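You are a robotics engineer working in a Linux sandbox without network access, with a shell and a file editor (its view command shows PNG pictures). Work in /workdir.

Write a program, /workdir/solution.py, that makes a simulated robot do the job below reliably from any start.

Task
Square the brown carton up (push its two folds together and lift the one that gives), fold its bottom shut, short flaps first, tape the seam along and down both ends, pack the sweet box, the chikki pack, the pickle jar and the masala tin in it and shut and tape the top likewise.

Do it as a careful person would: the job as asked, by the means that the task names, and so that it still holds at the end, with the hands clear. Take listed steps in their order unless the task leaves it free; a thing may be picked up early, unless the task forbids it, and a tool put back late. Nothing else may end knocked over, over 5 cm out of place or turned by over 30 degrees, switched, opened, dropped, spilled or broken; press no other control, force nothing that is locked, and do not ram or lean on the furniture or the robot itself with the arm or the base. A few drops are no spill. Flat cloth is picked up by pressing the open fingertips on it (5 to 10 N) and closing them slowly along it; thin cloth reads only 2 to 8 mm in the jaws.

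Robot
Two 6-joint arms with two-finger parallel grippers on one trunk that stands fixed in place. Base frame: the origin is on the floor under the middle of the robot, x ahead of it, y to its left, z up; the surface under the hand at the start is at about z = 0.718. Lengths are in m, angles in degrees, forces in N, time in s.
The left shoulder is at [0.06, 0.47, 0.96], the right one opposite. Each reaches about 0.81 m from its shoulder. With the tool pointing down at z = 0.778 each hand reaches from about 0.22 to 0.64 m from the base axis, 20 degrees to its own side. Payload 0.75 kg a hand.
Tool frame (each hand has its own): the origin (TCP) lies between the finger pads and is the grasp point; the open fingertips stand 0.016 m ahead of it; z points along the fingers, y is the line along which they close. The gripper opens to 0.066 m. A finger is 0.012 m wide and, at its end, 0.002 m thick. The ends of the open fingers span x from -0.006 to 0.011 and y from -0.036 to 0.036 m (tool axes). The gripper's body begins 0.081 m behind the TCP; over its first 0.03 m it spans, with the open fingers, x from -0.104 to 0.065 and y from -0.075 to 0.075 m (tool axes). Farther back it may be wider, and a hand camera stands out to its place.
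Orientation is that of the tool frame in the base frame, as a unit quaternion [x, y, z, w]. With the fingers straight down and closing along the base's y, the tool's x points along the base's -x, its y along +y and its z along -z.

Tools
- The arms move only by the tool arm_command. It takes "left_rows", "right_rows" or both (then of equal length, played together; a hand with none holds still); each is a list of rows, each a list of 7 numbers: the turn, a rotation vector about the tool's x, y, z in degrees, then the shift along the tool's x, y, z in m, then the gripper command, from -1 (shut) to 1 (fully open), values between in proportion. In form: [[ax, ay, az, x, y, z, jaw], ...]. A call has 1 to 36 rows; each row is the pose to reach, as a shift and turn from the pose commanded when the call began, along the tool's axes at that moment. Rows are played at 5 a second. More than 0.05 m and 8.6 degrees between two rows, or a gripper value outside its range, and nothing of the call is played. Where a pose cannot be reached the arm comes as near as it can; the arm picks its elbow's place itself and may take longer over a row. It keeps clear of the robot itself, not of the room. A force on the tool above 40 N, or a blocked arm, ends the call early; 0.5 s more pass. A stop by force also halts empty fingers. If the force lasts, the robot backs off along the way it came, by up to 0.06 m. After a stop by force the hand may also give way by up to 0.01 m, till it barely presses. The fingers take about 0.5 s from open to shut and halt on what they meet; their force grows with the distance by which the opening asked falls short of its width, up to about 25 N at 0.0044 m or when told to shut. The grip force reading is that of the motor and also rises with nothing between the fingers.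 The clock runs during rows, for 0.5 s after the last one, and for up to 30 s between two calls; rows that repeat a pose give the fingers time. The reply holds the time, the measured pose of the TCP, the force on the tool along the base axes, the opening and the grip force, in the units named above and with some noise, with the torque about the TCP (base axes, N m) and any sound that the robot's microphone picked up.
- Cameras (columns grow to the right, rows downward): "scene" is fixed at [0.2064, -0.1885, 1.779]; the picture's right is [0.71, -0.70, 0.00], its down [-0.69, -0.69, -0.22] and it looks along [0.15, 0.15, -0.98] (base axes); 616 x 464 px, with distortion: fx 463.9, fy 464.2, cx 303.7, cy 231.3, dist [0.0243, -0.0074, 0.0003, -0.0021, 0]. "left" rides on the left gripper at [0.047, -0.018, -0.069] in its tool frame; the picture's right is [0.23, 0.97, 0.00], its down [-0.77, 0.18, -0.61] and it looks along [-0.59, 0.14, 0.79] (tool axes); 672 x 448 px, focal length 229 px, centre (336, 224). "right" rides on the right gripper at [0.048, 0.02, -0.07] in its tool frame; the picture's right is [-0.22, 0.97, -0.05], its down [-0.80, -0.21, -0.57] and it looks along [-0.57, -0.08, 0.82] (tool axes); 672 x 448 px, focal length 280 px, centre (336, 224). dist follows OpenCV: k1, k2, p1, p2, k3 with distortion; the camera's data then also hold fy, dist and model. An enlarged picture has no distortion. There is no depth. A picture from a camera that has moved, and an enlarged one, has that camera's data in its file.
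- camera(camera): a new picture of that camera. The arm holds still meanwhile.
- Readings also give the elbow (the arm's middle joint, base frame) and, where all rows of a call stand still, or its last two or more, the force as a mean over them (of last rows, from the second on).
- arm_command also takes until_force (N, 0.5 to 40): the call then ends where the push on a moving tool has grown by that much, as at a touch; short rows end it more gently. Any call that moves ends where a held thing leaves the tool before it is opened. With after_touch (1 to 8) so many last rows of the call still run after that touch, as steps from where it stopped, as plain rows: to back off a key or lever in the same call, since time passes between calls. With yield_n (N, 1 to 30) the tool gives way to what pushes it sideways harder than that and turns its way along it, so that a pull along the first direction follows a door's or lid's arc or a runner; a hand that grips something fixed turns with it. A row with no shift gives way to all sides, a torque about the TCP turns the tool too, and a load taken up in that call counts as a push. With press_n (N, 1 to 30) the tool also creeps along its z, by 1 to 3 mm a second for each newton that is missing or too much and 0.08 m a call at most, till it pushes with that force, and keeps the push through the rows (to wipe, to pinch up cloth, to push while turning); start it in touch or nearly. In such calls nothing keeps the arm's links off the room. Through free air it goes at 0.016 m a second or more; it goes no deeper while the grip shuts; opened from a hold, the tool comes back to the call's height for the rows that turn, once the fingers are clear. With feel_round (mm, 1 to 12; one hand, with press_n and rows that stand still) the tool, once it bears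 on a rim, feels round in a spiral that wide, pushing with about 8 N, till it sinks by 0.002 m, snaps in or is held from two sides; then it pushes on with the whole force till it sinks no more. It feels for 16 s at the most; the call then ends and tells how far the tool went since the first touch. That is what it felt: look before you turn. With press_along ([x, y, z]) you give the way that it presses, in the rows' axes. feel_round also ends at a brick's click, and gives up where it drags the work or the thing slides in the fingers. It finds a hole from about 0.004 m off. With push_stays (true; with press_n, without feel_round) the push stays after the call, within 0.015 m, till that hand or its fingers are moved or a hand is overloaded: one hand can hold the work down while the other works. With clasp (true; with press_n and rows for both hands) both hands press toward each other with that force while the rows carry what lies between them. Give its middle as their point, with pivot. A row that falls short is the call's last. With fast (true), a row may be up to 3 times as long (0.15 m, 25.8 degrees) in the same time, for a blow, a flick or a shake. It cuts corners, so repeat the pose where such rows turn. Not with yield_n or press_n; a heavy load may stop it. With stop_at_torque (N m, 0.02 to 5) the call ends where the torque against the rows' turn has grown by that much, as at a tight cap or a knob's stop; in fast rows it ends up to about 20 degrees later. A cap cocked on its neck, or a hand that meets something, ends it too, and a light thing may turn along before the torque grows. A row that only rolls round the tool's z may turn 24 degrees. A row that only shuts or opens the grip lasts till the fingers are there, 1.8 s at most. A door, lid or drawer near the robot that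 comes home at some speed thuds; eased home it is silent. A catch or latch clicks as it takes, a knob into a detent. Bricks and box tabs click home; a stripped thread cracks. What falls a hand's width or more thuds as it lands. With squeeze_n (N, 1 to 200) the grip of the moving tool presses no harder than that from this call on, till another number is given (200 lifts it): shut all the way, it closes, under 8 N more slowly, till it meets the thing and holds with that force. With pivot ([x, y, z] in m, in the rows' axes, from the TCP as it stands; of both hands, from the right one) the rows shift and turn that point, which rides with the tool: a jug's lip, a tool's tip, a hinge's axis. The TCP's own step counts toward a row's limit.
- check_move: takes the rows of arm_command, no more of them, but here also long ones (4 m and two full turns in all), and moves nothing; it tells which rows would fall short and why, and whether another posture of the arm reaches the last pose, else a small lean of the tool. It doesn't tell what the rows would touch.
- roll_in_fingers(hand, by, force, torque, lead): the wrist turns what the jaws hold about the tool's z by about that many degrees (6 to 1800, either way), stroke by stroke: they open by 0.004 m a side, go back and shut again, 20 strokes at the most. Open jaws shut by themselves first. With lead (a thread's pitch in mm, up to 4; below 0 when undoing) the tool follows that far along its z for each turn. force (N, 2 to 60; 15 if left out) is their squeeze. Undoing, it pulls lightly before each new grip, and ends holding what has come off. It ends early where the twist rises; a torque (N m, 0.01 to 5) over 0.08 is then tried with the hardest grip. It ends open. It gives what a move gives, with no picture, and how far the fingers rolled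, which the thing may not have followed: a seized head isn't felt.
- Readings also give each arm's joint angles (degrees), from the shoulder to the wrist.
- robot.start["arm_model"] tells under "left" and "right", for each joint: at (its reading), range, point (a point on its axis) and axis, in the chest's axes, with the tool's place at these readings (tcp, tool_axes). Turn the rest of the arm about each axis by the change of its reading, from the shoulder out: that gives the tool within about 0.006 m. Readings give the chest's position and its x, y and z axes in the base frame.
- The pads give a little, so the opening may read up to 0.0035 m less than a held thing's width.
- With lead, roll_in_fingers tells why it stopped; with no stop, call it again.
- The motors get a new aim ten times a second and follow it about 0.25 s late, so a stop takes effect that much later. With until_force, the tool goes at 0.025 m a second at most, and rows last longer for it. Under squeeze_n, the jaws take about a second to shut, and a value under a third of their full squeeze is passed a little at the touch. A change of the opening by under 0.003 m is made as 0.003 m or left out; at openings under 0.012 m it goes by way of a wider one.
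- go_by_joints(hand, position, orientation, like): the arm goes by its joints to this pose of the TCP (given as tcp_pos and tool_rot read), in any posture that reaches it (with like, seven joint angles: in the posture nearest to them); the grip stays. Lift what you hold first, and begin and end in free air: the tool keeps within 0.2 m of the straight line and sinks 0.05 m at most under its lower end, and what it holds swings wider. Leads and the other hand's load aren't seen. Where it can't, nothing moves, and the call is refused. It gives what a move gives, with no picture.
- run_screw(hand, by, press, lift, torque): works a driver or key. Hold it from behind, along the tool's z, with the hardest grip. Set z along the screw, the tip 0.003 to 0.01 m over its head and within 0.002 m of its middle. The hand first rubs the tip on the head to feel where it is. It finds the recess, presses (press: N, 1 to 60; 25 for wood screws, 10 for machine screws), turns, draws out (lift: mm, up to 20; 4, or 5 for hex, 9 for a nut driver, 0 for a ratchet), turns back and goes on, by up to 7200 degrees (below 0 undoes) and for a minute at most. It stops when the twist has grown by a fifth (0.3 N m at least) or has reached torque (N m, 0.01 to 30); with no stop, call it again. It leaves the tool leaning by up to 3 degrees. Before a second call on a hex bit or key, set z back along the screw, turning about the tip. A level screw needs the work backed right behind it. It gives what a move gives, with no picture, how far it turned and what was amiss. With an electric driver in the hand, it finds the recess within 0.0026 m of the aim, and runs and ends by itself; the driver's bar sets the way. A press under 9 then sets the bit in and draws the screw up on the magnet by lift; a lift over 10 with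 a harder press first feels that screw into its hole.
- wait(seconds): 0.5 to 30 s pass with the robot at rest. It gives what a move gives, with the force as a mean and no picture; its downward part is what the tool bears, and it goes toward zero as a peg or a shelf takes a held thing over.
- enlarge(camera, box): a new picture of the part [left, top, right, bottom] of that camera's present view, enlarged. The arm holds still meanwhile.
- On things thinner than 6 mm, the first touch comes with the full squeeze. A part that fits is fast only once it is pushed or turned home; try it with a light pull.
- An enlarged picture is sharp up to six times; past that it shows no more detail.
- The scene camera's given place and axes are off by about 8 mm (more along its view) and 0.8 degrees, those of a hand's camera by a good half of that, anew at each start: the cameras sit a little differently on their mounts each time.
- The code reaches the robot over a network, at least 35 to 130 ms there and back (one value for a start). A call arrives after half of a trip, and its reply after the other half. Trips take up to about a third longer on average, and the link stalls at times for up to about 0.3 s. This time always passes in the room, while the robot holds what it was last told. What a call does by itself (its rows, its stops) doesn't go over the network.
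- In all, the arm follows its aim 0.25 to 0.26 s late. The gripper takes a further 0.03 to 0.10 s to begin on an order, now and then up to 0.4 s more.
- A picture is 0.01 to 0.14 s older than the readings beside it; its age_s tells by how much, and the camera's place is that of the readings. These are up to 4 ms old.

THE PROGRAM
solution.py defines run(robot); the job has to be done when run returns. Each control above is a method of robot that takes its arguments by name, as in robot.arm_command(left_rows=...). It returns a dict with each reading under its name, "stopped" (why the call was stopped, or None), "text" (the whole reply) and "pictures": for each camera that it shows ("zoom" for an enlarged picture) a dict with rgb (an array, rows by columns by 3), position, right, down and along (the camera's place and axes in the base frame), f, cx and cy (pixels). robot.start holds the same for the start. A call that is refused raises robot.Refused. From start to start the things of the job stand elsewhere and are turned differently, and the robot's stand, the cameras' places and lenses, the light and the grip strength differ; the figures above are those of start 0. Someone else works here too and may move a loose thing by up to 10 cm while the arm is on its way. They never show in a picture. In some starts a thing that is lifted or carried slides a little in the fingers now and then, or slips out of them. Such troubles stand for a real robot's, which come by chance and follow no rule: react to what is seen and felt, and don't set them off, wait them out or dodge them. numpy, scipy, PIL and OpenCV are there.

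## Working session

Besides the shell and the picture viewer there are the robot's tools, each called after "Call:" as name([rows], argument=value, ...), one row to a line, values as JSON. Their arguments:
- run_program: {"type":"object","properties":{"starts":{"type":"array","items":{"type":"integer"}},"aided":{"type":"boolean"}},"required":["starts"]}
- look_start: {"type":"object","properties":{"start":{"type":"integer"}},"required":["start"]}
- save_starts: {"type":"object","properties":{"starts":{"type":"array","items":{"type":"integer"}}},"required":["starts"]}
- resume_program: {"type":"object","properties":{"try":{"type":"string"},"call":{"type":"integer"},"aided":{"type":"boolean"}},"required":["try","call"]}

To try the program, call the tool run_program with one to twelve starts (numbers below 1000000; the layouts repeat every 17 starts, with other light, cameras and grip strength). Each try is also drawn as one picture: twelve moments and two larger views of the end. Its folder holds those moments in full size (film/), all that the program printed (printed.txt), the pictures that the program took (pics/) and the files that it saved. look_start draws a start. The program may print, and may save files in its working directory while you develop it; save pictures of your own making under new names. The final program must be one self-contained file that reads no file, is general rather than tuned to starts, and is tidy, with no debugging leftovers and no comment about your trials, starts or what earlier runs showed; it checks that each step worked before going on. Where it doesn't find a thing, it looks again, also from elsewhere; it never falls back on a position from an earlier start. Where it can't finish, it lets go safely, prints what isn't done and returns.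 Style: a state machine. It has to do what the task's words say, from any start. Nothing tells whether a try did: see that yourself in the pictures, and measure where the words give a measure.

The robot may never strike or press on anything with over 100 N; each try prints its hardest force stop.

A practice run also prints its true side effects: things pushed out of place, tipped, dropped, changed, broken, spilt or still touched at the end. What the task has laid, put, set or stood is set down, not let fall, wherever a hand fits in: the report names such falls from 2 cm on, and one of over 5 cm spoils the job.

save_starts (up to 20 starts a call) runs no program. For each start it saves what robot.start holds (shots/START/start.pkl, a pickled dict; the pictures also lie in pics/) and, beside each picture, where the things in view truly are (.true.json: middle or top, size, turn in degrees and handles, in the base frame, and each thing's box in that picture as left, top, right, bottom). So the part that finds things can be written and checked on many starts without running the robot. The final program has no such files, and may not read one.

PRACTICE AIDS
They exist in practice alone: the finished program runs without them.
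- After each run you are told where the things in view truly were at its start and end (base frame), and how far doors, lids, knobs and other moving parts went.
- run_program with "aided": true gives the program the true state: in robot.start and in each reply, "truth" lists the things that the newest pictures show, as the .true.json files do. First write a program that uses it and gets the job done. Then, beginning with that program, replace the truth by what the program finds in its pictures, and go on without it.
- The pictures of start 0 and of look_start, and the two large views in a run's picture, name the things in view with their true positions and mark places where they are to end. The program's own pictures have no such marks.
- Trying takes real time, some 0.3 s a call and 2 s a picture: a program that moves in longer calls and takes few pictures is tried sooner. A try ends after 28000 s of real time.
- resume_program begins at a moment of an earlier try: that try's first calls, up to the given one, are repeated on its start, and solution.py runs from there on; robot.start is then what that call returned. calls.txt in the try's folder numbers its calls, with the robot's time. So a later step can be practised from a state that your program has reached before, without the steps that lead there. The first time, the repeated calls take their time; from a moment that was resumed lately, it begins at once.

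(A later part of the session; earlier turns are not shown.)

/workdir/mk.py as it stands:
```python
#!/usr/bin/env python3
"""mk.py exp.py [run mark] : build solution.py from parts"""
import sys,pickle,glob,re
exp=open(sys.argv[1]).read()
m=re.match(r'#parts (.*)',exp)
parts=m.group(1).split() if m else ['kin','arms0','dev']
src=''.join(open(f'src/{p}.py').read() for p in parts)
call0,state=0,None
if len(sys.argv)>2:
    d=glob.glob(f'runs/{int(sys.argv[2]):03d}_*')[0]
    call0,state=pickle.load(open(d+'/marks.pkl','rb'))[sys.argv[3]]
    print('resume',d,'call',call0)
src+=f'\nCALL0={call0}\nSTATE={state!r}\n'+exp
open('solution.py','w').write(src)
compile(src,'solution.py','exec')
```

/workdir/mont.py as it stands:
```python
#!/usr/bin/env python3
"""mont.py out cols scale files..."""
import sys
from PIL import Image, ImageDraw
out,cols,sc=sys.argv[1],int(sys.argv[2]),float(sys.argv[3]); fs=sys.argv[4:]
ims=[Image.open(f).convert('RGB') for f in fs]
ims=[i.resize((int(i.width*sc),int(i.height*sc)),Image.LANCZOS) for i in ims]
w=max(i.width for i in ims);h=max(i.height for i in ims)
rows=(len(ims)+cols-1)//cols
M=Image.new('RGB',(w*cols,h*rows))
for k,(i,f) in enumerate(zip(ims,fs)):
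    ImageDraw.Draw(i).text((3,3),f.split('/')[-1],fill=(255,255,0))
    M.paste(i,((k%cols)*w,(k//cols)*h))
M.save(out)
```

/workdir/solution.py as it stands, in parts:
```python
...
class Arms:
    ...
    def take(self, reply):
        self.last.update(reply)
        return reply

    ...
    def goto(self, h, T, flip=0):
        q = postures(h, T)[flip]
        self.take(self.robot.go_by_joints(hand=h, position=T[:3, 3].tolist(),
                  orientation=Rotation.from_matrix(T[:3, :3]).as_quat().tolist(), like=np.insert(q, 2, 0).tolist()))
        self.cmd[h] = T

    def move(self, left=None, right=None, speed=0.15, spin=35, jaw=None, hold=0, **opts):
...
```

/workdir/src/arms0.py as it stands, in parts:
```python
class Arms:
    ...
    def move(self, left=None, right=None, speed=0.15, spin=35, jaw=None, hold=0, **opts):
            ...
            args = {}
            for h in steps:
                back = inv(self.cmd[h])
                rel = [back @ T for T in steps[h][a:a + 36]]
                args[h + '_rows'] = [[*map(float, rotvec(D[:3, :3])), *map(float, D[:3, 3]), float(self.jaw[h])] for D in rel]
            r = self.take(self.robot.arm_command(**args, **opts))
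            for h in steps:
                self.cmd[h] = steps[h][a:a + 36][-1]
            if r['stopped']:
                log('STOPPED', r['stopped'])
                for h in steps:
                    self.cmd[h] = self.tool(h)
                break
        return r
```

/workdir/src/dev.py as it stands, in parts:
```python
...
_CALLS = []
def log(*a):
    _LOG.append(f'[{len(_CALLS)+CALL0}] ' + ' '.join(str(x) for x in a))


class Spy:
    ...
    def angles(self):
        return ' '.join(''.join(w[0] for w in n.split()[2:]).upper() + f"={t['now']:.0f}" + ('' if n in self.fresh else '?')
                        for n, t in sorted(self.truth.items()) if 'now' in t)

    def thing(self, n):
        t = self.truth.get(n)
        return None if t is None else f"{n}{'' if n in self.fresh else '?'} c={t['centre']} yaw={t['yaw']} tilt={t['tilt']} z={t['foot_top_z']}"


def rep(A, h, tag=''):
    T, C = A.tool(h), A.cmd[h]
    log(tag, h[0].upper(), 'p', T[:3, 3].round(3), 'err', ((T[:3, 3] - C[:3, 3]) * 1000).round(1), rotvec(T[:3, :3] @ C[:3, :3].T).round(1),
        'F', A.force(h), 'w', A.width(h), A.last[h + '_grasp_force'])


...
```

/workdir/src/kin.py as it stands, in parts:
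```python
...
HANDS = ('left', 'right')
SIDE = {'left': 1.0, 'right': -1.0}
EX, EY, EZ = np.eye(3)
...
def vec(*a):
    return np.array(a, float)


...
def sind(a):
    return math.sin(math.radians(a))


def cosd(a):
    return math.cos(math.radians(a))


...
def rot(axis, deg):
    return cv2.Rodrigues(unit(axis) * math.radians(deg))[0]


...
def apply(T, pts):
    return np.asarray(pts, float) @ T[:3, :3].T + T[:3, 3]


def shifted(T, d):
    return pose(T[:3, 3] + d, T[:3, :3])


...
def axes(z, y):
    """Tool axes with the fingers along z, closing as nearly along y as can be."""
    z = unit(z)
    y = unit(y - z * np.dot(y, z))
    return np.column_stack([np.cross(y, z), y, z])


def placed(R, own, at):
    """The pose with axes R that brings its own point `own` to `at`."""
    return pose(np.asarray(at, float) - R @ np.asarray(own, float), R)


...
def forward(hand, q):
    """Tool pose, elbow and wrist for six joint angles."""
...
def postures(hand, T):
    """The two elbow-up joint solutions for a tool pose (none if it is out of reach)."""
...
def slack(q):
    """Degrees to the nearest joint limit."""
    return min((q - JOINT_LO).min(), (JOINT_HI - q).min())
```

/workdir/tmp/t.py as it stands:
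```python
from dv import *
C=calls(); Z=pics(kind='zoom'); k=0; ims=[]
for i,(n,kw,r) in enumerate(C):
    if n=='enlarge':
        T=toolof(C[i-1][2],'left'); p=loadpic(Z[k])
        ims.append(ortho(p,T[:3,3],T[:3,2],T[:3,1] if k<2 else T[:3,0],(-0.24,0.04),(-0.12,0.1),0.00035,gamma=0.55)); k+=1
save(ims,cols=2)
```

View /workdir/tmp/a.png

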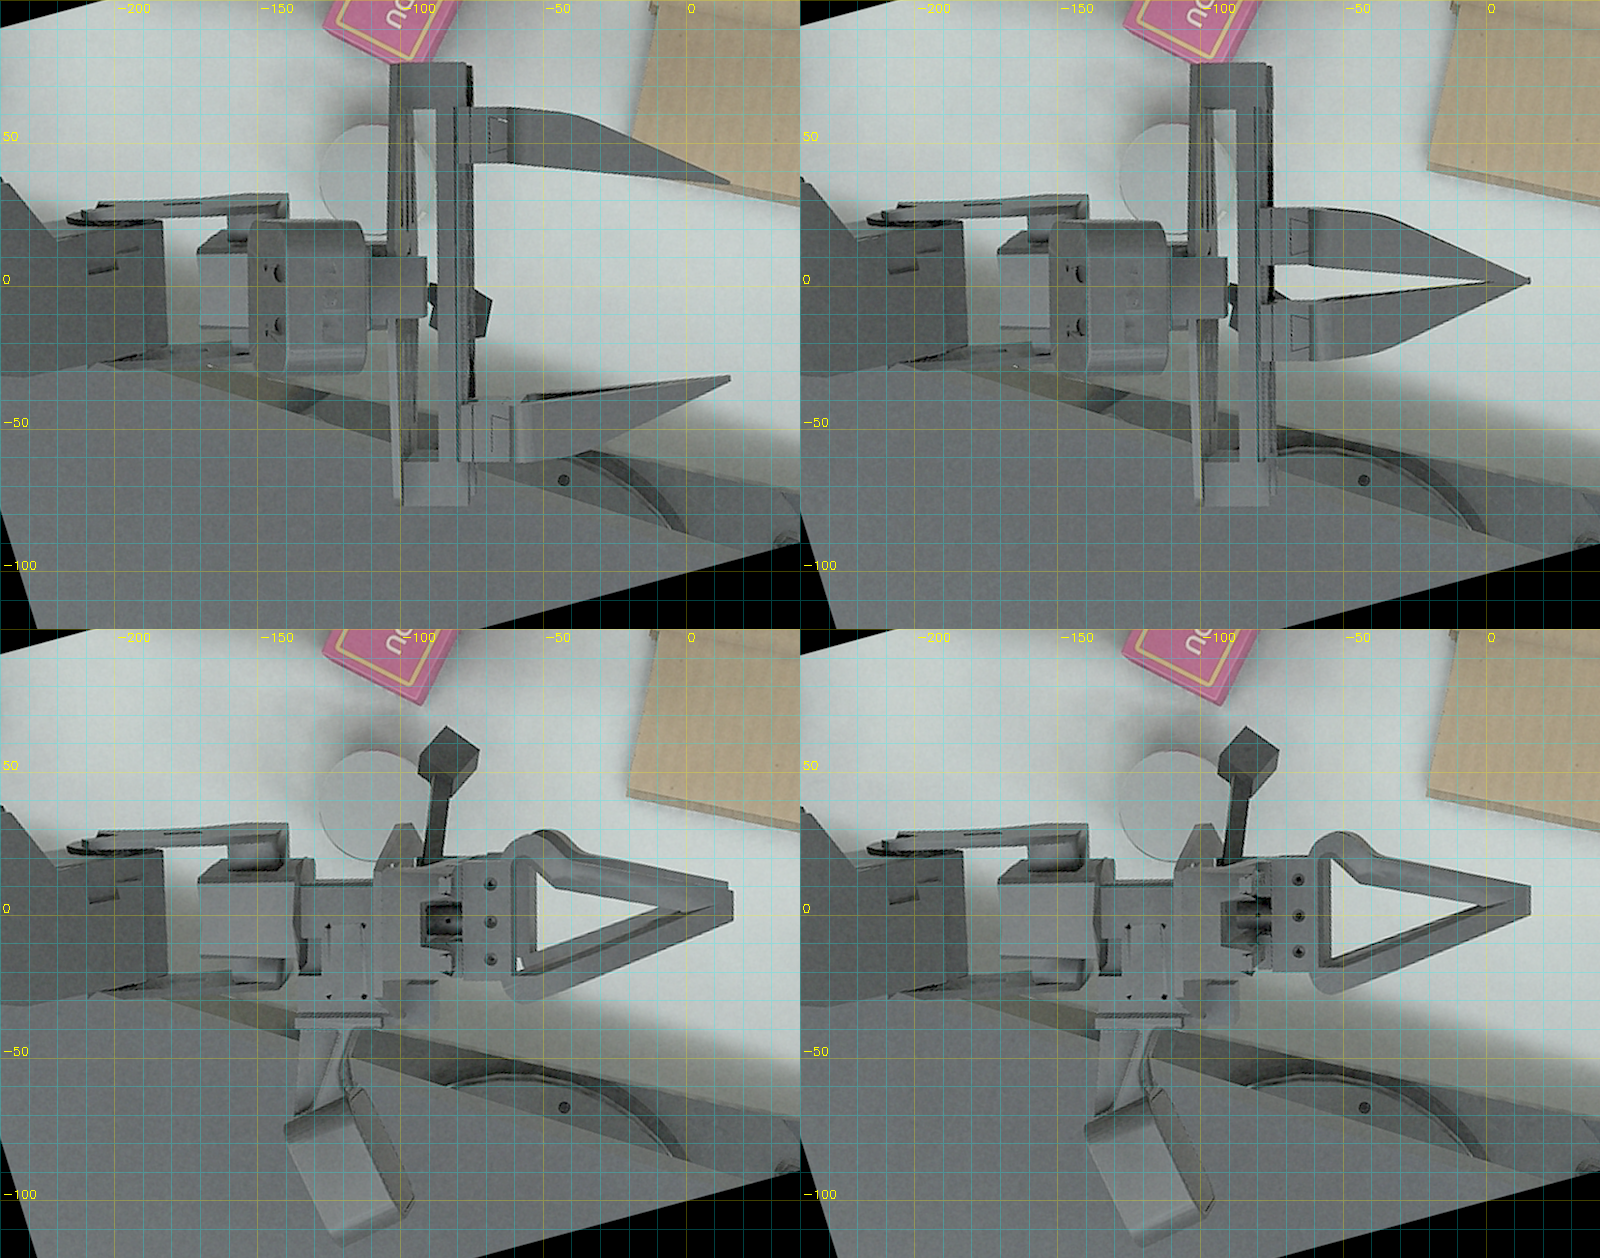

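View /workdir/tmp/b.png

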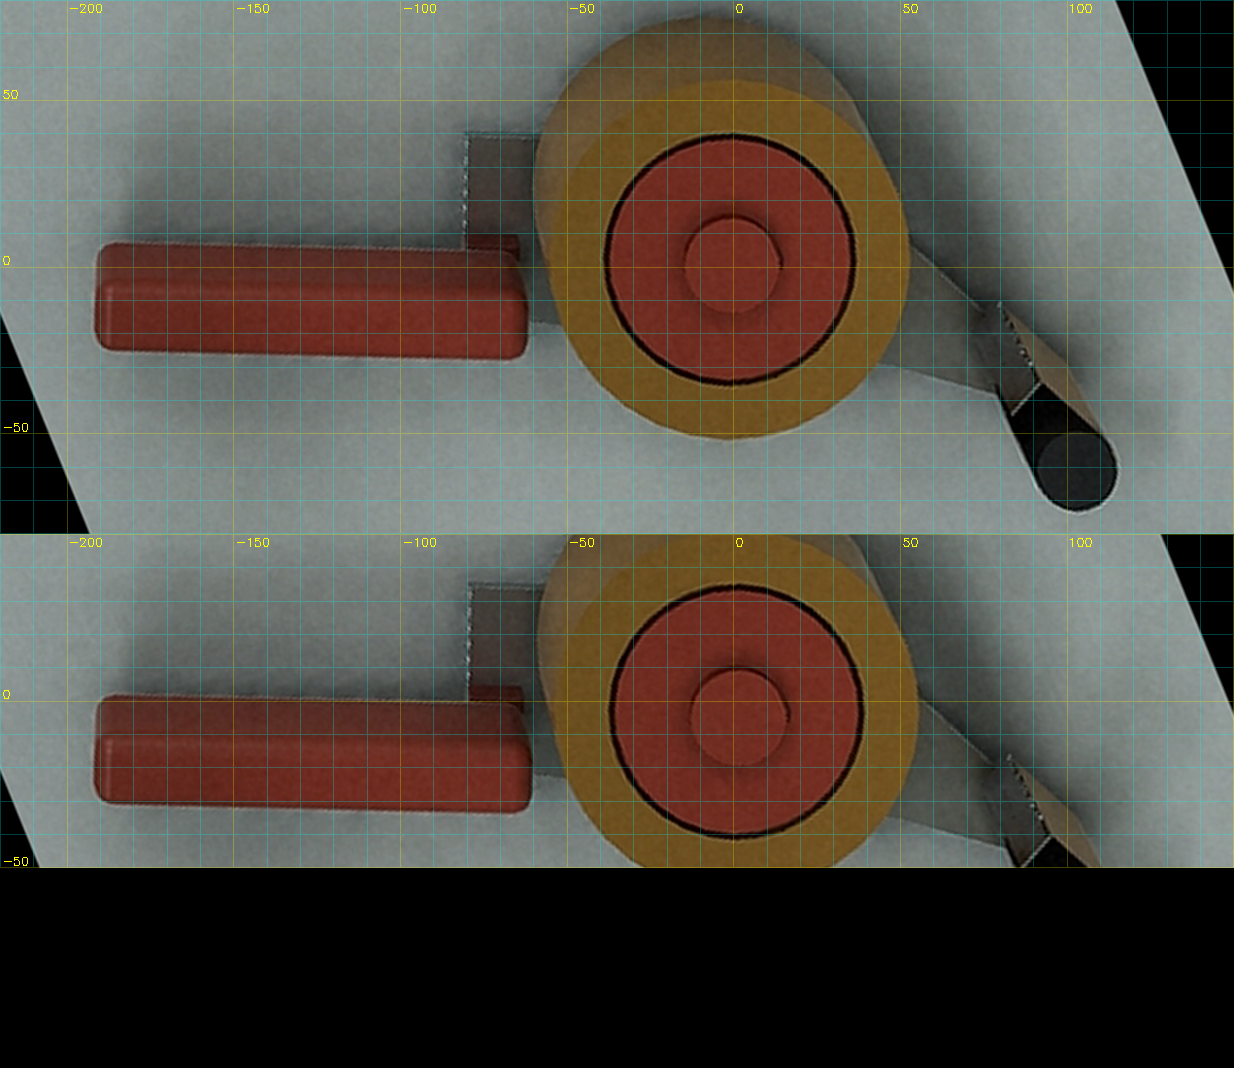

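```bash
cd /workdir
cat >> src/dev.py <<'E'


def box_at(robot, X, half):
    p = SCENE; d = np.asarray(X) - p['position']; z = d @ p['along']
    u = p['cx'] + p['f'] * (d @ p['right']) / z; v = p['cy'] + p['f'] * (d @ p['down']) / z; h = half * p['f'] / z; w = h * 616 / 464
    u = min(max(u, w), 616 - w); v = min(max(v, h), 464 - h)
    return [int(u - w), int(v - h), int(u + w), int(v + h)]


SCENE = None


def snap(robot, X, half=0.2):
    global SCENE
    if SCENE is None:
        SCENE = robot.start.get('pictures', {}).get('scene') or robot.camera(camera='scene')['pictures']['scene']
    return robot.enlarge(camera='scene', box=box_at(robot, X, half))
E
cat > show.sh <<'E'
#!/bin/bash
# show.sh cols scale [skip]: log + montage of the last run
cd /workdir; d=$(ls -d runs/* | sort -t/ -k2 -n | tail -1); echo $d; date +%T; cat $d/log.txt | cut -c1-220
rm -f tmp/a.png; ./mont.py tmp/a.png ${1:-4} ${2:-0.6} $(ls $d/pics/*.png | sort -t/ -k4 -n | grep -v /000_ | tail -n +${3:-1})
E
chmod +x show.sh
cat > exp/e3.py <<'E'
def main(robot):
    A=Arms(robot)
    c=robot.truth['brown carton']; zt=c['foot_top_z'][0]
    o=vec(*c['centre'][:2],zt); u=rot(EZ,c['yaw'])@EX; v=np.cross(EZ,u)
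    P=lambda a,b,z:o+a*u+b*v+z*EZ
    def st(t): log(t,robot.angles(),robot.thing('brown carton'))
    RL=axes(u*cosd(43)-EZ*sind(43),v)
    log(RL)
    L=placed(RL,(0.010,0,0.016),P(-0.122,0,0.002))
    RR=axes(-u*sind(25)-EZ*cosd(25),v)
    log(RR)
    Rp=lambda a,z:placed(RR,(0.010,0,0.016),P(a,-0.025,z))
    A.goto('left',shifted(L,EZ*0.12)); A.goto('right',Rp(0.275,0.12))
    A.move(left=L,right=Rp(0.275,0.008),jaw={'right':-1},speed=0.06,hold=3); rep(A,'left');rep(A,'right'); st('down')
    robot.camera(camera='left');robot.camera(camera='right')
    A.move(right=Rp(0.247,0.008),speed=0.02); rep(A,'left');rep(A,'right'); st('push')
    robot.camera(camera='right')
    arc=lambda a:Rp(0.11+0.137*cosd(a)+0.002*sind(a),0.002+0.137*sind(a)+0.003)
    last=0
    for a in (10,30,60,90):
        A.move(right=[arc(b) for b in range(last+5,a+1,5)],speed=0.04); last=a;rep(A,'right'); st(a)
    snap(robot,P(0,0,0.05),0.25); robot.camera(camera='right')
    A.move(right=shifted(A.cmd['right'],u*0.03),speed=0.03); st('back')
    A.move(right=shifted(A.cmd['right'],u*0.05),speed=0.03); st('back')
    A.move(right=shifted(A.cmd['right'],u*0.06+EZ*0.05),speed=0.03); st('back')
    for i in range(3): A.take(robot.wait(seconds=3)); st('wait')
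    snap(robot,P(0,0,0.05),0.25)
E
./mk.py exp/e3.py
```

```text
(no output)
```

Call:
run_program(starts=[2], aided=true)

```text
start 2: the program ran to its end; ended at 37 s after 20 calls; force stops 0; side effects: parcel sweets is still touched; picture: runs/006_start2/film.png
truly, at the start (base frame, m): brown carton middle [0.467, -0.07, 0.713], turned -84.0 degrees; sweet box middle [0.398, 0.142, 0.728], turned 170.0 degrees; brown carton inside top [0.418, -0.075, 0.79], turned -84.0 degrees; chikki pack middle [0.403, 0.253, 0.725], turned 167.0 degrees; pickle jar middle [0.271, 0.347, 0.74], turned 69.0 degrees; masala tin middle [0.287, 0.13, 0.734], turned -77.0 degrees; brown carton front bottom flap middle [0.374, -0.079, 0.713], turned to 0.0 degrees (shut 90.0, open 0.0); brown carton left bottom flap middle [0.374, -0.044, 0.719], turned to 0.0 degrees (shut 90.0, open 0.0); brown carton back bottom flap middle [0.388, -0.229, 0.722], turned to 0.0 degrees (shut 90.0, open 0.0); brown carton left wall middle [0.464, -0.035, 0.719], turned to 2.0 degrees (shut 90.0, open 0.0); brown carton back wall middle [0.482, -0.22, 0.722], turned to 178.0 degrees (shut 90.0, open 0.0); brown carton left top flap middle [0.553, -0.027, 0.719], turned to 0.0 degrees (shut 90.0, open 0.0); brown carton front top flap middle [0.561, -0.061, 0.713], turned to 0.0 degrees (shut 90.0, open 0.0); brown carton back top flap middle [0.575, -0.21, 0.722], turned to 0.0 degrees (shut 90.0, open 0.0); red tape gun middle [0.501, -0.437, 0.74], turned 9.0 degrees
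truly, at the end (base frame, m): brown carton middle [0.468, -0.058, 0.713], turned -86.0 degrees; sweet box middle [0.4, 0.139, 0.728], turned 171.0 degrees; brown carton inside top [0.418, -0.061, 0.79], turned -86.0 degrees; chikki pack middle [0.403, 0.253, 0.725], turned 167.0 degrees; pickle jar middle [0.271, 0.347, 0.74], turned 69.0 degrees; masala tin middle [0.287, 0.13, 0.734], turned -77.0 degrees; brown carton left wall middle [0.466, -0.023, 0.719], turned to 2.0 degrees (shut 90.0, open 0.0); brown carton left bottom flap middle [0.376, -0.029, 0.719], turned to 0.0 degrees (shut 90.0, open 0.0); brown carton left top flap middle [0.555, -0.018, 0.719], turned to 0.0 degrees (shut 90.0, open 0.0); brown carton front bottom flap middle [0.374, -0.064, 0.713], turned to 0.0 degrees (shut 90.0, open 0.0); brown carton front top flap middle [0.561, -0.052, 0.713], turned to 0.0 degrees (shut 90.0, open 0.0); red tape gun middle [0.503, -0.447, 0.74], turned 4.0 degrees; brown carton back wall middle [0.477, -0.208, 0.722], turned to 178.0 degrees (shut 90.0, open 0.0); brown carton back bottom flap middle [0.384, -0.214, 0.722], turned to 0.0 degrees (shut 90.0, open 0.0); brown carton back top flap middle [0.571, -0.202, 0.722], turned to 0.0 degrees (shut 90.0, open 0.0); leaflet middle [0.827, -0.089, 0.844], turned -88.0 degrees
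truly, parts that move: brown carton front bottom flap turns from 90 (shut) to 0 (open) degrees: 0 at the start, 0 to 0 on the way, 0 at the end; brown carton left bottom flap turns from 90 (shut) to 0 (open) degrees: 0 at the start, 0 to 0 on the way, 0 at the end; brown carton back bottom flap turns from 90 (shut) to 0 (open) degrees: 0 at the start, 0 to 0 on the way, 0 at the end; brown carton left wall turns from 90 (shut) to 0 (open) degrees: 2 at the start, 2 to 2 on the way, 2 at the end; brown carton back wall turns from 90 (shut) to 0 (open) degrees: 178 at the start, 178 to 178 on the way, 178 at the end; brown carton left top flap turns from 90 (shut) to 0 (open) degrees: 0 at the start, 0 to 0 on the way, 0 at the end; brown carton front top flap turns from 90 (shut) to 0 (open) degrees: 0 at the start, 0 to 0 on the way, 0 at the end; brown carton back top flap turns from 90 (shut) to 0 (open) degrees: 0 at the start, 0 to 0 on the way, 0 at the end
```

```bash
cd /workdir; ./show.sh 3 0.7
```

```text
runs/006_start2
09:23:45
[0] [[-0.0713  0.9945  0.0764]
 [ 0.6783  0.1045 -0.7273]
 [-0.7314  0.     -0.682 ]]
[0] [[-0.0947  0.9945 -0.0442]
 [ 0.9013  0.1045  0.4203]
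 [ 0.4226 -0.     -0.9063]]
[3]  L p [0.451 0.057 0.734] err [-3.   0.8  3.2] [-0.   0.7  0.3] F [-11.4   8.7  16.8] w 0.0659 0.0
[3]  R p [ 0.472 -0.359  0.738] err [-0.9  2.9  8.2] [ 0.5 -0.5  0.3] F [-14.   -2.2  21. ] w 0.0 18.7
[3] down BBF=0 BTF=0 BW=178 FBF=0 FTF=0 LBF=0 LTF=0 LW=2 brown carton c=[0.467, -0.07, 0.713] yaw=-84.0 tilt=0 z=[0.711, 0.715]
[6]  L p [0.451 0.057 0.735] err [-2.6  0.7  3.4] [-0.   0.7  0.3] F [-10.1   8.9  16. ] w 0.0659 0.0
[6]  R p [ 0.469 -0.348  0.729] err [ -0.4 -14.3  -0.3] [-0.5  0.3 -0.9] F [ -6.4 -11.8  14. ] w 0.0 18.2
[6] push BBF=0 BTF=0? BW=178 FBF=0 FTF=0 LBF=0 LTF=0 LW=2 RBF=-0 RTF=-0 RW=2 brown carton? c=[0.467, -0.07, 0.713] yaw=-84.0 tilt=0 z=[0.711, 0.715]
[8]  R p [ 0.462 -0.335  0.732] err [ -7.9  -2.9 -18.5] [-0.6  2.1 -0. ] F [ 7.7  0.5 -9.7] w 0.0 18.5
[8] 10 BBF=0 BTF=0 BW=178 FBF=0 FTF=0 LBF=0 LTF=0 LW=2 RBF=-0? RTF=-0? RW=2? brown carton? c=[0.467, -0.07, 0.713] yaw=-84.0 tilt=0 z=[0.711, 0.715]
[9]  R p [ 0.462 -0.319  0.777] err [ -5.9  -2.  -17.4] [-0.5  1.9 -0.1] F [ 8.4  0.7 -8.8] w 0.0 18.8
[9] 30 BBF=0 BTF=0 BW=178 FBF=0 FTF=0 LBF=0 LTF=0 LW=2 RBF=-0? RTF=-0? RW=2? brown carton? c=[0.467, -0.07, 0.713] yaw=-84.0 tilt=0 z=[0.711, 0.715]
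[10]  R p [ 0.454 -0.271  0.824] err [ -8.4  -3.1 -21.3] [-0.9  2.6 -0. ] F [-1.3 -0.7 -7.5] w 0.0 18.3
[10] 60 BBF=0 BTF=0 BW=178 FBF=0 FTF=0 LBF=0 LTF=0 LW=2 RBF=-0? RTF=-0? RW=2? brown carton? c=[0.467, -0.07, 0.713] yaw=-84.0 tilt=0 z=[0.711, 0.715]
[11]  R p [ 0.45  -0.203  0.851] err [ -5.7  -3.6 -12.3] [-0.8  1.7  0.2] F [-7.1 -3.3 -0.9] w 0.0 18.4
[11] 90 BBF=0 BTF=0 BW=178 FBF=0 FTF=0 LBF=0 LTF=0 LW=2 RBF=-0? RTF=-0? RW=2? brown carton? c=[0.467, -0.07, 0.713] yaw=-84.0 tilt=0 z=[0.711, 0.715]
[14] back BBF=0 BTF=0 BW=178 FBF=0 FTF=0 LBF=0 LTF=0 LW=2 RBF=-0? RTF=-0? RW=2? brown carton c=[0.468, -0.058, 0.713] yaw=-86.0 tilt=0 z=[0.711, 0.715]
[15] back BBF=0 BTF=0 BW=178 FBF=0 FTF=0 LBF=0 LTF=0 LW=2 RBF=-0? RTF=-0? RW=2? brown carton c=[0.468, -0.058, 0.713] yaw=-86.0 tilt=0 z=[0.711, 0.715]
[16] back BBF=0 BTF=0 BW=178 FBF=0 FTF=0 LBF=0 LTF=0 LW=2 RBF=-0? RTF=-0? RW=2? brown carton c=[0.468, -0.058, 0.713] yaw=-86.0 tilt=0 z=[0.711, 0.715]
[17] wait BBF=0 BTF=0 BW=178 FBF=0 FTF=0 LBF=0 LTF=0 LW=2 RBF=-0? RTF=-0? RW=2? brown carton c=[0.468, -0.058, 0.713] yaw=-86.0 tilt=0 z=[0.711, 0.715]
[18] wait BBF=0 BTF=0 BW=178 FBF=0 FTF=0 LBF=0 LTF=0 LW=2 RBF=-0? RTF=-0? RW=2? brown carton c=[0.468, -0.058, 0.713] yaw=-86.0 tilt=0 z=[0.711, 0.715]
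[19] wait BBF=0 BTF=0 BW=178 FBF=0 FTF=0 LBF=0 LTF=0 LW=2 RBF=-0? RTF=-0? RW=2? brown carton c=[0.468, -0.058, 0.713] yaw=-86.0 tilt=0 z=[0.711, 0.715]
```

View /workdir/tmp/a.png

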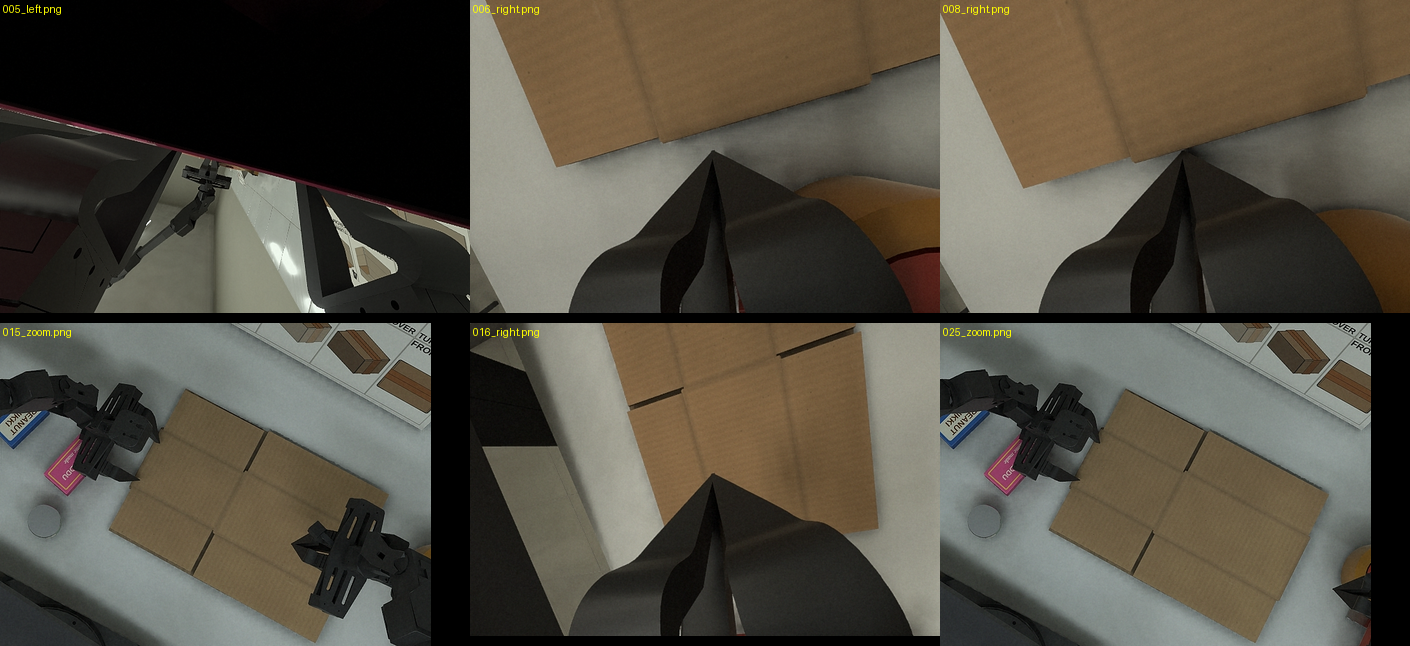

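```bash
cd /workdir; cat > exp/e4.py <<'E'
HP=np.array([(0,.036,.016),(0,-.036,.016),(0,.078,-.09),(0,-.078,-.09),(-.115,0,-.11),(.066,0,-.08),(0,0,-.2)])
def clear(h,q,zt):
    T=forward(h,q)[0]; X=apply(T,HP)
    return X[:,2].min()>zt+0.10 and X[:,0].max()<0.66 and all((X[:,0]>0.24)|(X[:,2]>0.9)) and slack(q)>8 and q[2]>20 and q[2]<150 and q[4]>15
def jmove(A,h,q1,**kw):
    q0=A.q[h]; n=max(1,int(np.abs(q1-q0).max()/5))
    A.move(**{h:[forward(h,q0+(q1-q0)*(i+1)/n)[0] for i in range(n)]},speed=0.24,spin=42,**kw); A.q[h]=q1
def main(robot):
    A=Arms(robot); rng=np.random.default_rng(1); A.q={}
    c=robot.truth['brown carton']; zt=c['foot_top_z'][0]
    u=rot(EZ,c['yaw'])@EX; o=vec(*c['centre'][:2],zt)+0.075*u
    park=vec(-10,-10,85,0,100,0)
    for h in HANDS:
        A.goto(h,forward(h,park)[0]); A.q[h]=park
    for h in HANDS:
        k=0
        while k<22:
            eye=o+vec(rng.uniform(-.25,.15),SIDE[h]*rng.uniform(-.1,.4),rng.uniform(.2,.4))
            R=axes(o-eye,rot(EZ,rng.uniform(0,360))@EX)@rot(EY,45)
            T=placed(R,(.05,0,-.067),eye); qs=postures(h,T)
            if not qs or np.abs(qs[0]-A.q[h]).max()>110 or not all(clear(h,A.q[h]+(qs[0]-A.q[h])*t,zt) for t in np.linspace(0.05,1,20)): continue
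            k+=1
            jmove(A,h,qs[0])
            jmove(A,h,qs[0]+rng.uniform(-2.5,2.5,6),hold=int(rng.integers(0,3)))
            A.take(robot.wait(seconds=0.5))
            robot.camera(camera=h)
        A.move(jaw={h:0},hold=4); robot.camera(camera=h)
        A.move(jaw={h:-1},hold=4); robot.camera(camera=h)
        jmove(A,h,park)
    robot.camera(camera='scene'); snap(robot,o,0.25)
E
python3 - <<'E'
import re
s=open('/workdir/src/arms0.py').read()
s=s.replace("""            if r['stopped']:
""","""            _CALLS[-1][2]['cmd'] = dict(self.cmd)
            if r['stopped']:
""")
open('/workdir/src/arms0.py','w').write(s)
E
./mk.py exp/e4.py
```

```text
(no output)
```

Call:
run_program(starts=[2,13,16], aided=true)

```text
start 2: the program ran to its end; ended at 267 s after 191 calls; force stops 0; side effects: none; picture: runs/007_start2/film.png
truly, at the start (base frame, m): brown carton middle [0.467, -0.07, 0.713], turned -84.0 degrees; sweet box middle [0.398, 0.142, 0.728], turned 170.0 degrees; brown carton inside top [0.418, -0.075, 0.79], turned -84.0 degrees; chikki pack middle [0.403, 0.253, 0.725], turned 167.0 degrees; pickle jar middle [0.271, 0.347, 0.74], turned 69.0 degrees; masala tin middle [0.287, 0.13, 0.734], turned -77.0 degrees; brown carton front bottom flap middle [0.374, -0.079, 0.713], turned to 0.0 degrees (shut 90.0, open 0.0); brown carton left bottom flap middle [0.374, -0.044, 0.719], turned to 0.0 degrees (shut 90.0, open 0.0); brown carton back bottom flap middle [0.388, -0.229, 0.722], turned to 0.0 degrees (shut 90.0, open 0.0); brown carton left wall middle [0.464, -0.035, 0.719], turned to 2.0 degrees (shut 90.0, open 0.0); brown carton back wall middle [0.482, -0.22, 0.722], turned to 178.0 degrees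 (shut 90.0, open 0.0); brown carton left top flap middle [0.553, -0.027, 0.719], turned to 0.0 degrees (shut 90.0, open 0.0); brown carton front top flap middle [0.561, -0.061, 0.713], turned to 0.0 degrees (shut 90.0, open 0.0); brown carton back top flap middle [0.575, -0.21, 0.722], turned to 0.0 degrees (shut 90.0, open 0.0); red tape gun middle [0.501, -0.437, 0.74], turned 9.0 degrees
truly, at the end (base frame, m): brown carton middle [0.467, -0.07, 0.713], turned -84.0 degrees; sweet box middle [0.398, 0.142, 0.728], turned 170.0 degrees; brown carton inside top [0.418, -0.075, 0.79], turned -84.0 degrees; chikki pack middle [0.403, 0.253, 0.725], turned 167.0 degrees; pickle jar middle [0.271, 0.347, 0.74], turned 69.0 degrees; masala tin middle [0.287, 0.13, 0.734], turned -77.0 degrees; red tape gun middle [0.501, -0.437, 0.74], turned 9.0 degrees
truly, parts that move: brown carton front bottom flap turns from 90 (shut) to 0 (open) degrees: 0 at the start, 0 to 0 on the way, 0 at the end; brown carton left bottom flap turns from 90 (shut) to 0 (open) degrees: 0 at the start, 0 to 0 on the way, 0 at the end; brown carton back bottom flap turns from 90 (shut) to 0 (open) degrees: 0 at the start, 0 to 0 on the way, 0 at the end; brown carton left wall turns from 90 (shut) to 0 (open) degrees: 2 at the start, 2 to 2 on the way, 2 at the end; brown carton back wall turns from 90 (shut) to 0 (open) degrees: 178 at the start, 178 to 178 on the way, 178 at the end; brown carton left top flap turns from 90 (shut) to 0 (open) degrees: 0 at the start, 0 to 0 on the way, 0 at the end; brown carton front top flap turns from 90 (shut) to 0 (open) degrees: 0 at the start, 0 to 0 on the way, 0 at the end; brown carton back top flap turns from 90 (shut) to 0 (open) degrees: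 0 at the start, 0 to 0 on the way, 0 at the end

start 13: the program ran to its end; ended at 288 s after 192 calls; force stops 0; side effects: none; picture: runs/007_start13/film.png
truly, at the start (base frame, m): brown carton middle [0.452, -0.009, 0.727], turned -82.0 degrees; sweet box middle [0.499, 0.338, 0.744], turned 19.0 degrees; brown carton inside top [0.403, -0.016, 0.804], turned -82.0 degrees; chikki pack middle [0.317, 0.323, 0.74], turned 97.0 degrees; pickle jar middle [0.397, 0.206, 0.752], turned -170.0 degrees; masala tin middle [0.298, 0.195, 0.749], turned -173.0 degrees; brown carton left bottom flap middle [0.358, 0.013, 0.734], turned to 0.0 degrees (shut 90.0, open 0.0); brown carton front bottom flap middle [0.359, -0.022, 0.727], turned to 0.0 degrees (shut 90.0, open 0.0); brown carton back bottom flap middle [0.38, -0.17, 0.736], turned to 0.0 degrees (shut 90.0, open 0.0); brown carton left wall middle [0.447, 0.026, 0.734], turned to 2.0 degrees (shut 90.0, open 0.0); brown carton back wall middle [0.473, -0.157, 0.736], turned to 178.0 degrees (shut 90.0, open 0.0); brown carton left top flap middle [0.536, 0.039, 0.734], turned to 0.0 degrees (shut 90.0, open 0.0); brown carton front top flap middle [0.545, 0.004, 0.727], turned to 0.0 degrees (shut 90.0, open 0.0); brown carton back top flap middle [0.566, -0.144, 0.736], turned to 0.0 degrees (shut 90.0, open 0.0)
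truly, at the end (base frame, m): brown carton middle [0.452, -0.009, 0.727], turned -82.0 degrees; sweet box middle [0.499, 0.338, 0.744], turned 19.0 degrees; brown carton inside top [0.403, -0.016, 0.804], turned -82.0 degrees; chikki pack middle [0.317, 0.323, 0.74], turned 97.0 degrees; pickle jar middle [0.397, 0.206, 0.752], turned -170.0 degrees; masala tin middle [0.298, 0.195, 0.749], turned -173.0 degrees; red tape gun middle [0.492, -0.376, 0.754], turned 27.0 degrees
truly, parts that move: brown carton left bottom flap turns from 90 (shut) to 0 (open) degrees: 0 at the start, 0 to 0 on the way, 0 at the end; brown carton front bottom flap turns from 90 (shut) to 0 (open) degrees: 0 at the start, 0 to 0 on the way, 0 at the end; brown carton back bottom flap turns from 90 (shut) to 0 (open) degrees: 0 at the start, 0 to 0 on the way, 0 at the end; brown carton left wall turns from 90 (shut) to 0 (open) degrees: 2 at the start, 2 to 2 on the way, 2 at the end; brown carton back wall turns from 90 (shut) to 0 (open) degrees: 178 at the start, 178 to 178 on the way, 178 at the end; brown carton left top flap turns from 90 (shut) to 0 (open) degrees: 0 at the start, 0 to 0 on the way, 0 at the end; brown carton front top flap turns from 90 (shut) to 0 (open) degrees: 0 at the start, 0 to 0 on the way, 0 at the end; brown carton back top flap turns from 90 (shut) to 0 (open) degrees: 0 at the start, 0 to 0 on the way, 0 at the end

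start 16: the program ran to its end; ended at 293 s after 191 calls; force stops 0; side effects: none; picture: runs/007_start16/film.png
truly, at the start (base frame, m): brown carton middle [0.394, -0.093, 0.716], turned -82.0 degrees; sweet box middle [0.416, 0.066, 0.732], turned -168.0 degrees; brown carton inside top [0.344, -0.1, 0.793], turned -82.0 degrees; chikki pack middle [0.444, 0.218, 0.728], turned -6.0 degrees; pickle jar middle [0.286, 0.163, 0.744], turned 24.0 degrees; masala tin middle [0.553, 0.075, 0.737], turned -136.0 degrees; brown carton left bottom flap middle [0.3, -0.071, 0.723], turned to 0.0 degrees (shut 90.0, open 0.0); brown carton front bottom flap middle [0.301, -0.106, 0.716], turned to 0.0 degrees (shut 90.0, open 0.0); brown carton left wall middle [0.389, -0.058, 0.723], turned to 2.0 degrees (shut 90.0, open 0.0); brown carton back bottom flap middle [0.321, -0.255, 0.725], turned to 0.0 degrees (shut 90.0, open 0.0); brown carton back wall middle [0.414, -0.242, 0.725], turned to 178.0 degrees (shut 90.0, open 0.0); brown carton left top flap middle [0.478, -0.046, 0.723], turned to 0.0 degrees (shut 90.0, open 0.0); brown carton front top flap middle [0.487, -0.08, 0.716], turned to 0.0 degrees (shut 90.0, open 0.0); brown carton back top flap middle [0.507, -0.229, 0.725], turned to 0.0 degrees (shut 90.0, open 0.0)
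truly, at the end (base frame, m): brown carton middle [0.394, -0.093, 0.716], turned -82.0 degrees; sweet box middle [0.416, 0.066, 0.732], turned -168.0 degrees; brown carton inside top [0.344, -0.1, 0.793], turned -82.0 degrees; chikki pack middle [0.444, 0.218, 0.728], turned -6.0 degrees; pickle jar middle [0.286, 0.163, 0.744], turned 24.0 degrees; masala tin middle [0.553, 0.075, 0.737], turned -136.0 degrees
truly, parts that move: brown carton left bottom flap turns from 90 (shut) to 0 (open) degrees: 0 at the start, 0 to 0 on the way, 0 at the end; brown carton front bottom flap turns from 90 (shut) to 0 (open) degrees: 0 at the start, 0 to 0 on the way, 0 at the end; brown carton left wall turns from 90 (shut) to 0 (open) degrees: 2 at the start, 2 to 2 on the way, 2 at the end; brown carton back bottom flap turns from 90 (shut) to 0 (open) degrees: 0 at the start, 0 to 0 on the way, 0 at the end; brown carton back wall turns from 90 (shut) to 0 (open) degrees: 178 at the start, 178 to 178 on the way, 178 at the end; brown carton left top flap turns from 90 (shut) to 0 (open) degrees: 0 at the start, 0 to 0 on the way, 0 at the end; brown carton front top flap turns from 90 (shut) to 0 (open) degrees: 0 at the start, 0 to 0 on the way, 0 at the end; brown carton back top flap turns from 90 (shut) to 0 (open) degrees: 0 at the start, 0 to 0 on the way, 0 at the end
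```

```bash
cd /workdir; ./show.sh 8 0.3; ls runs
```

```text
runs/007_start2
09:28:16

002_start0
003_start13
004_start2
005_start2
006_start2
007_start13
007_start16
007_start2
```

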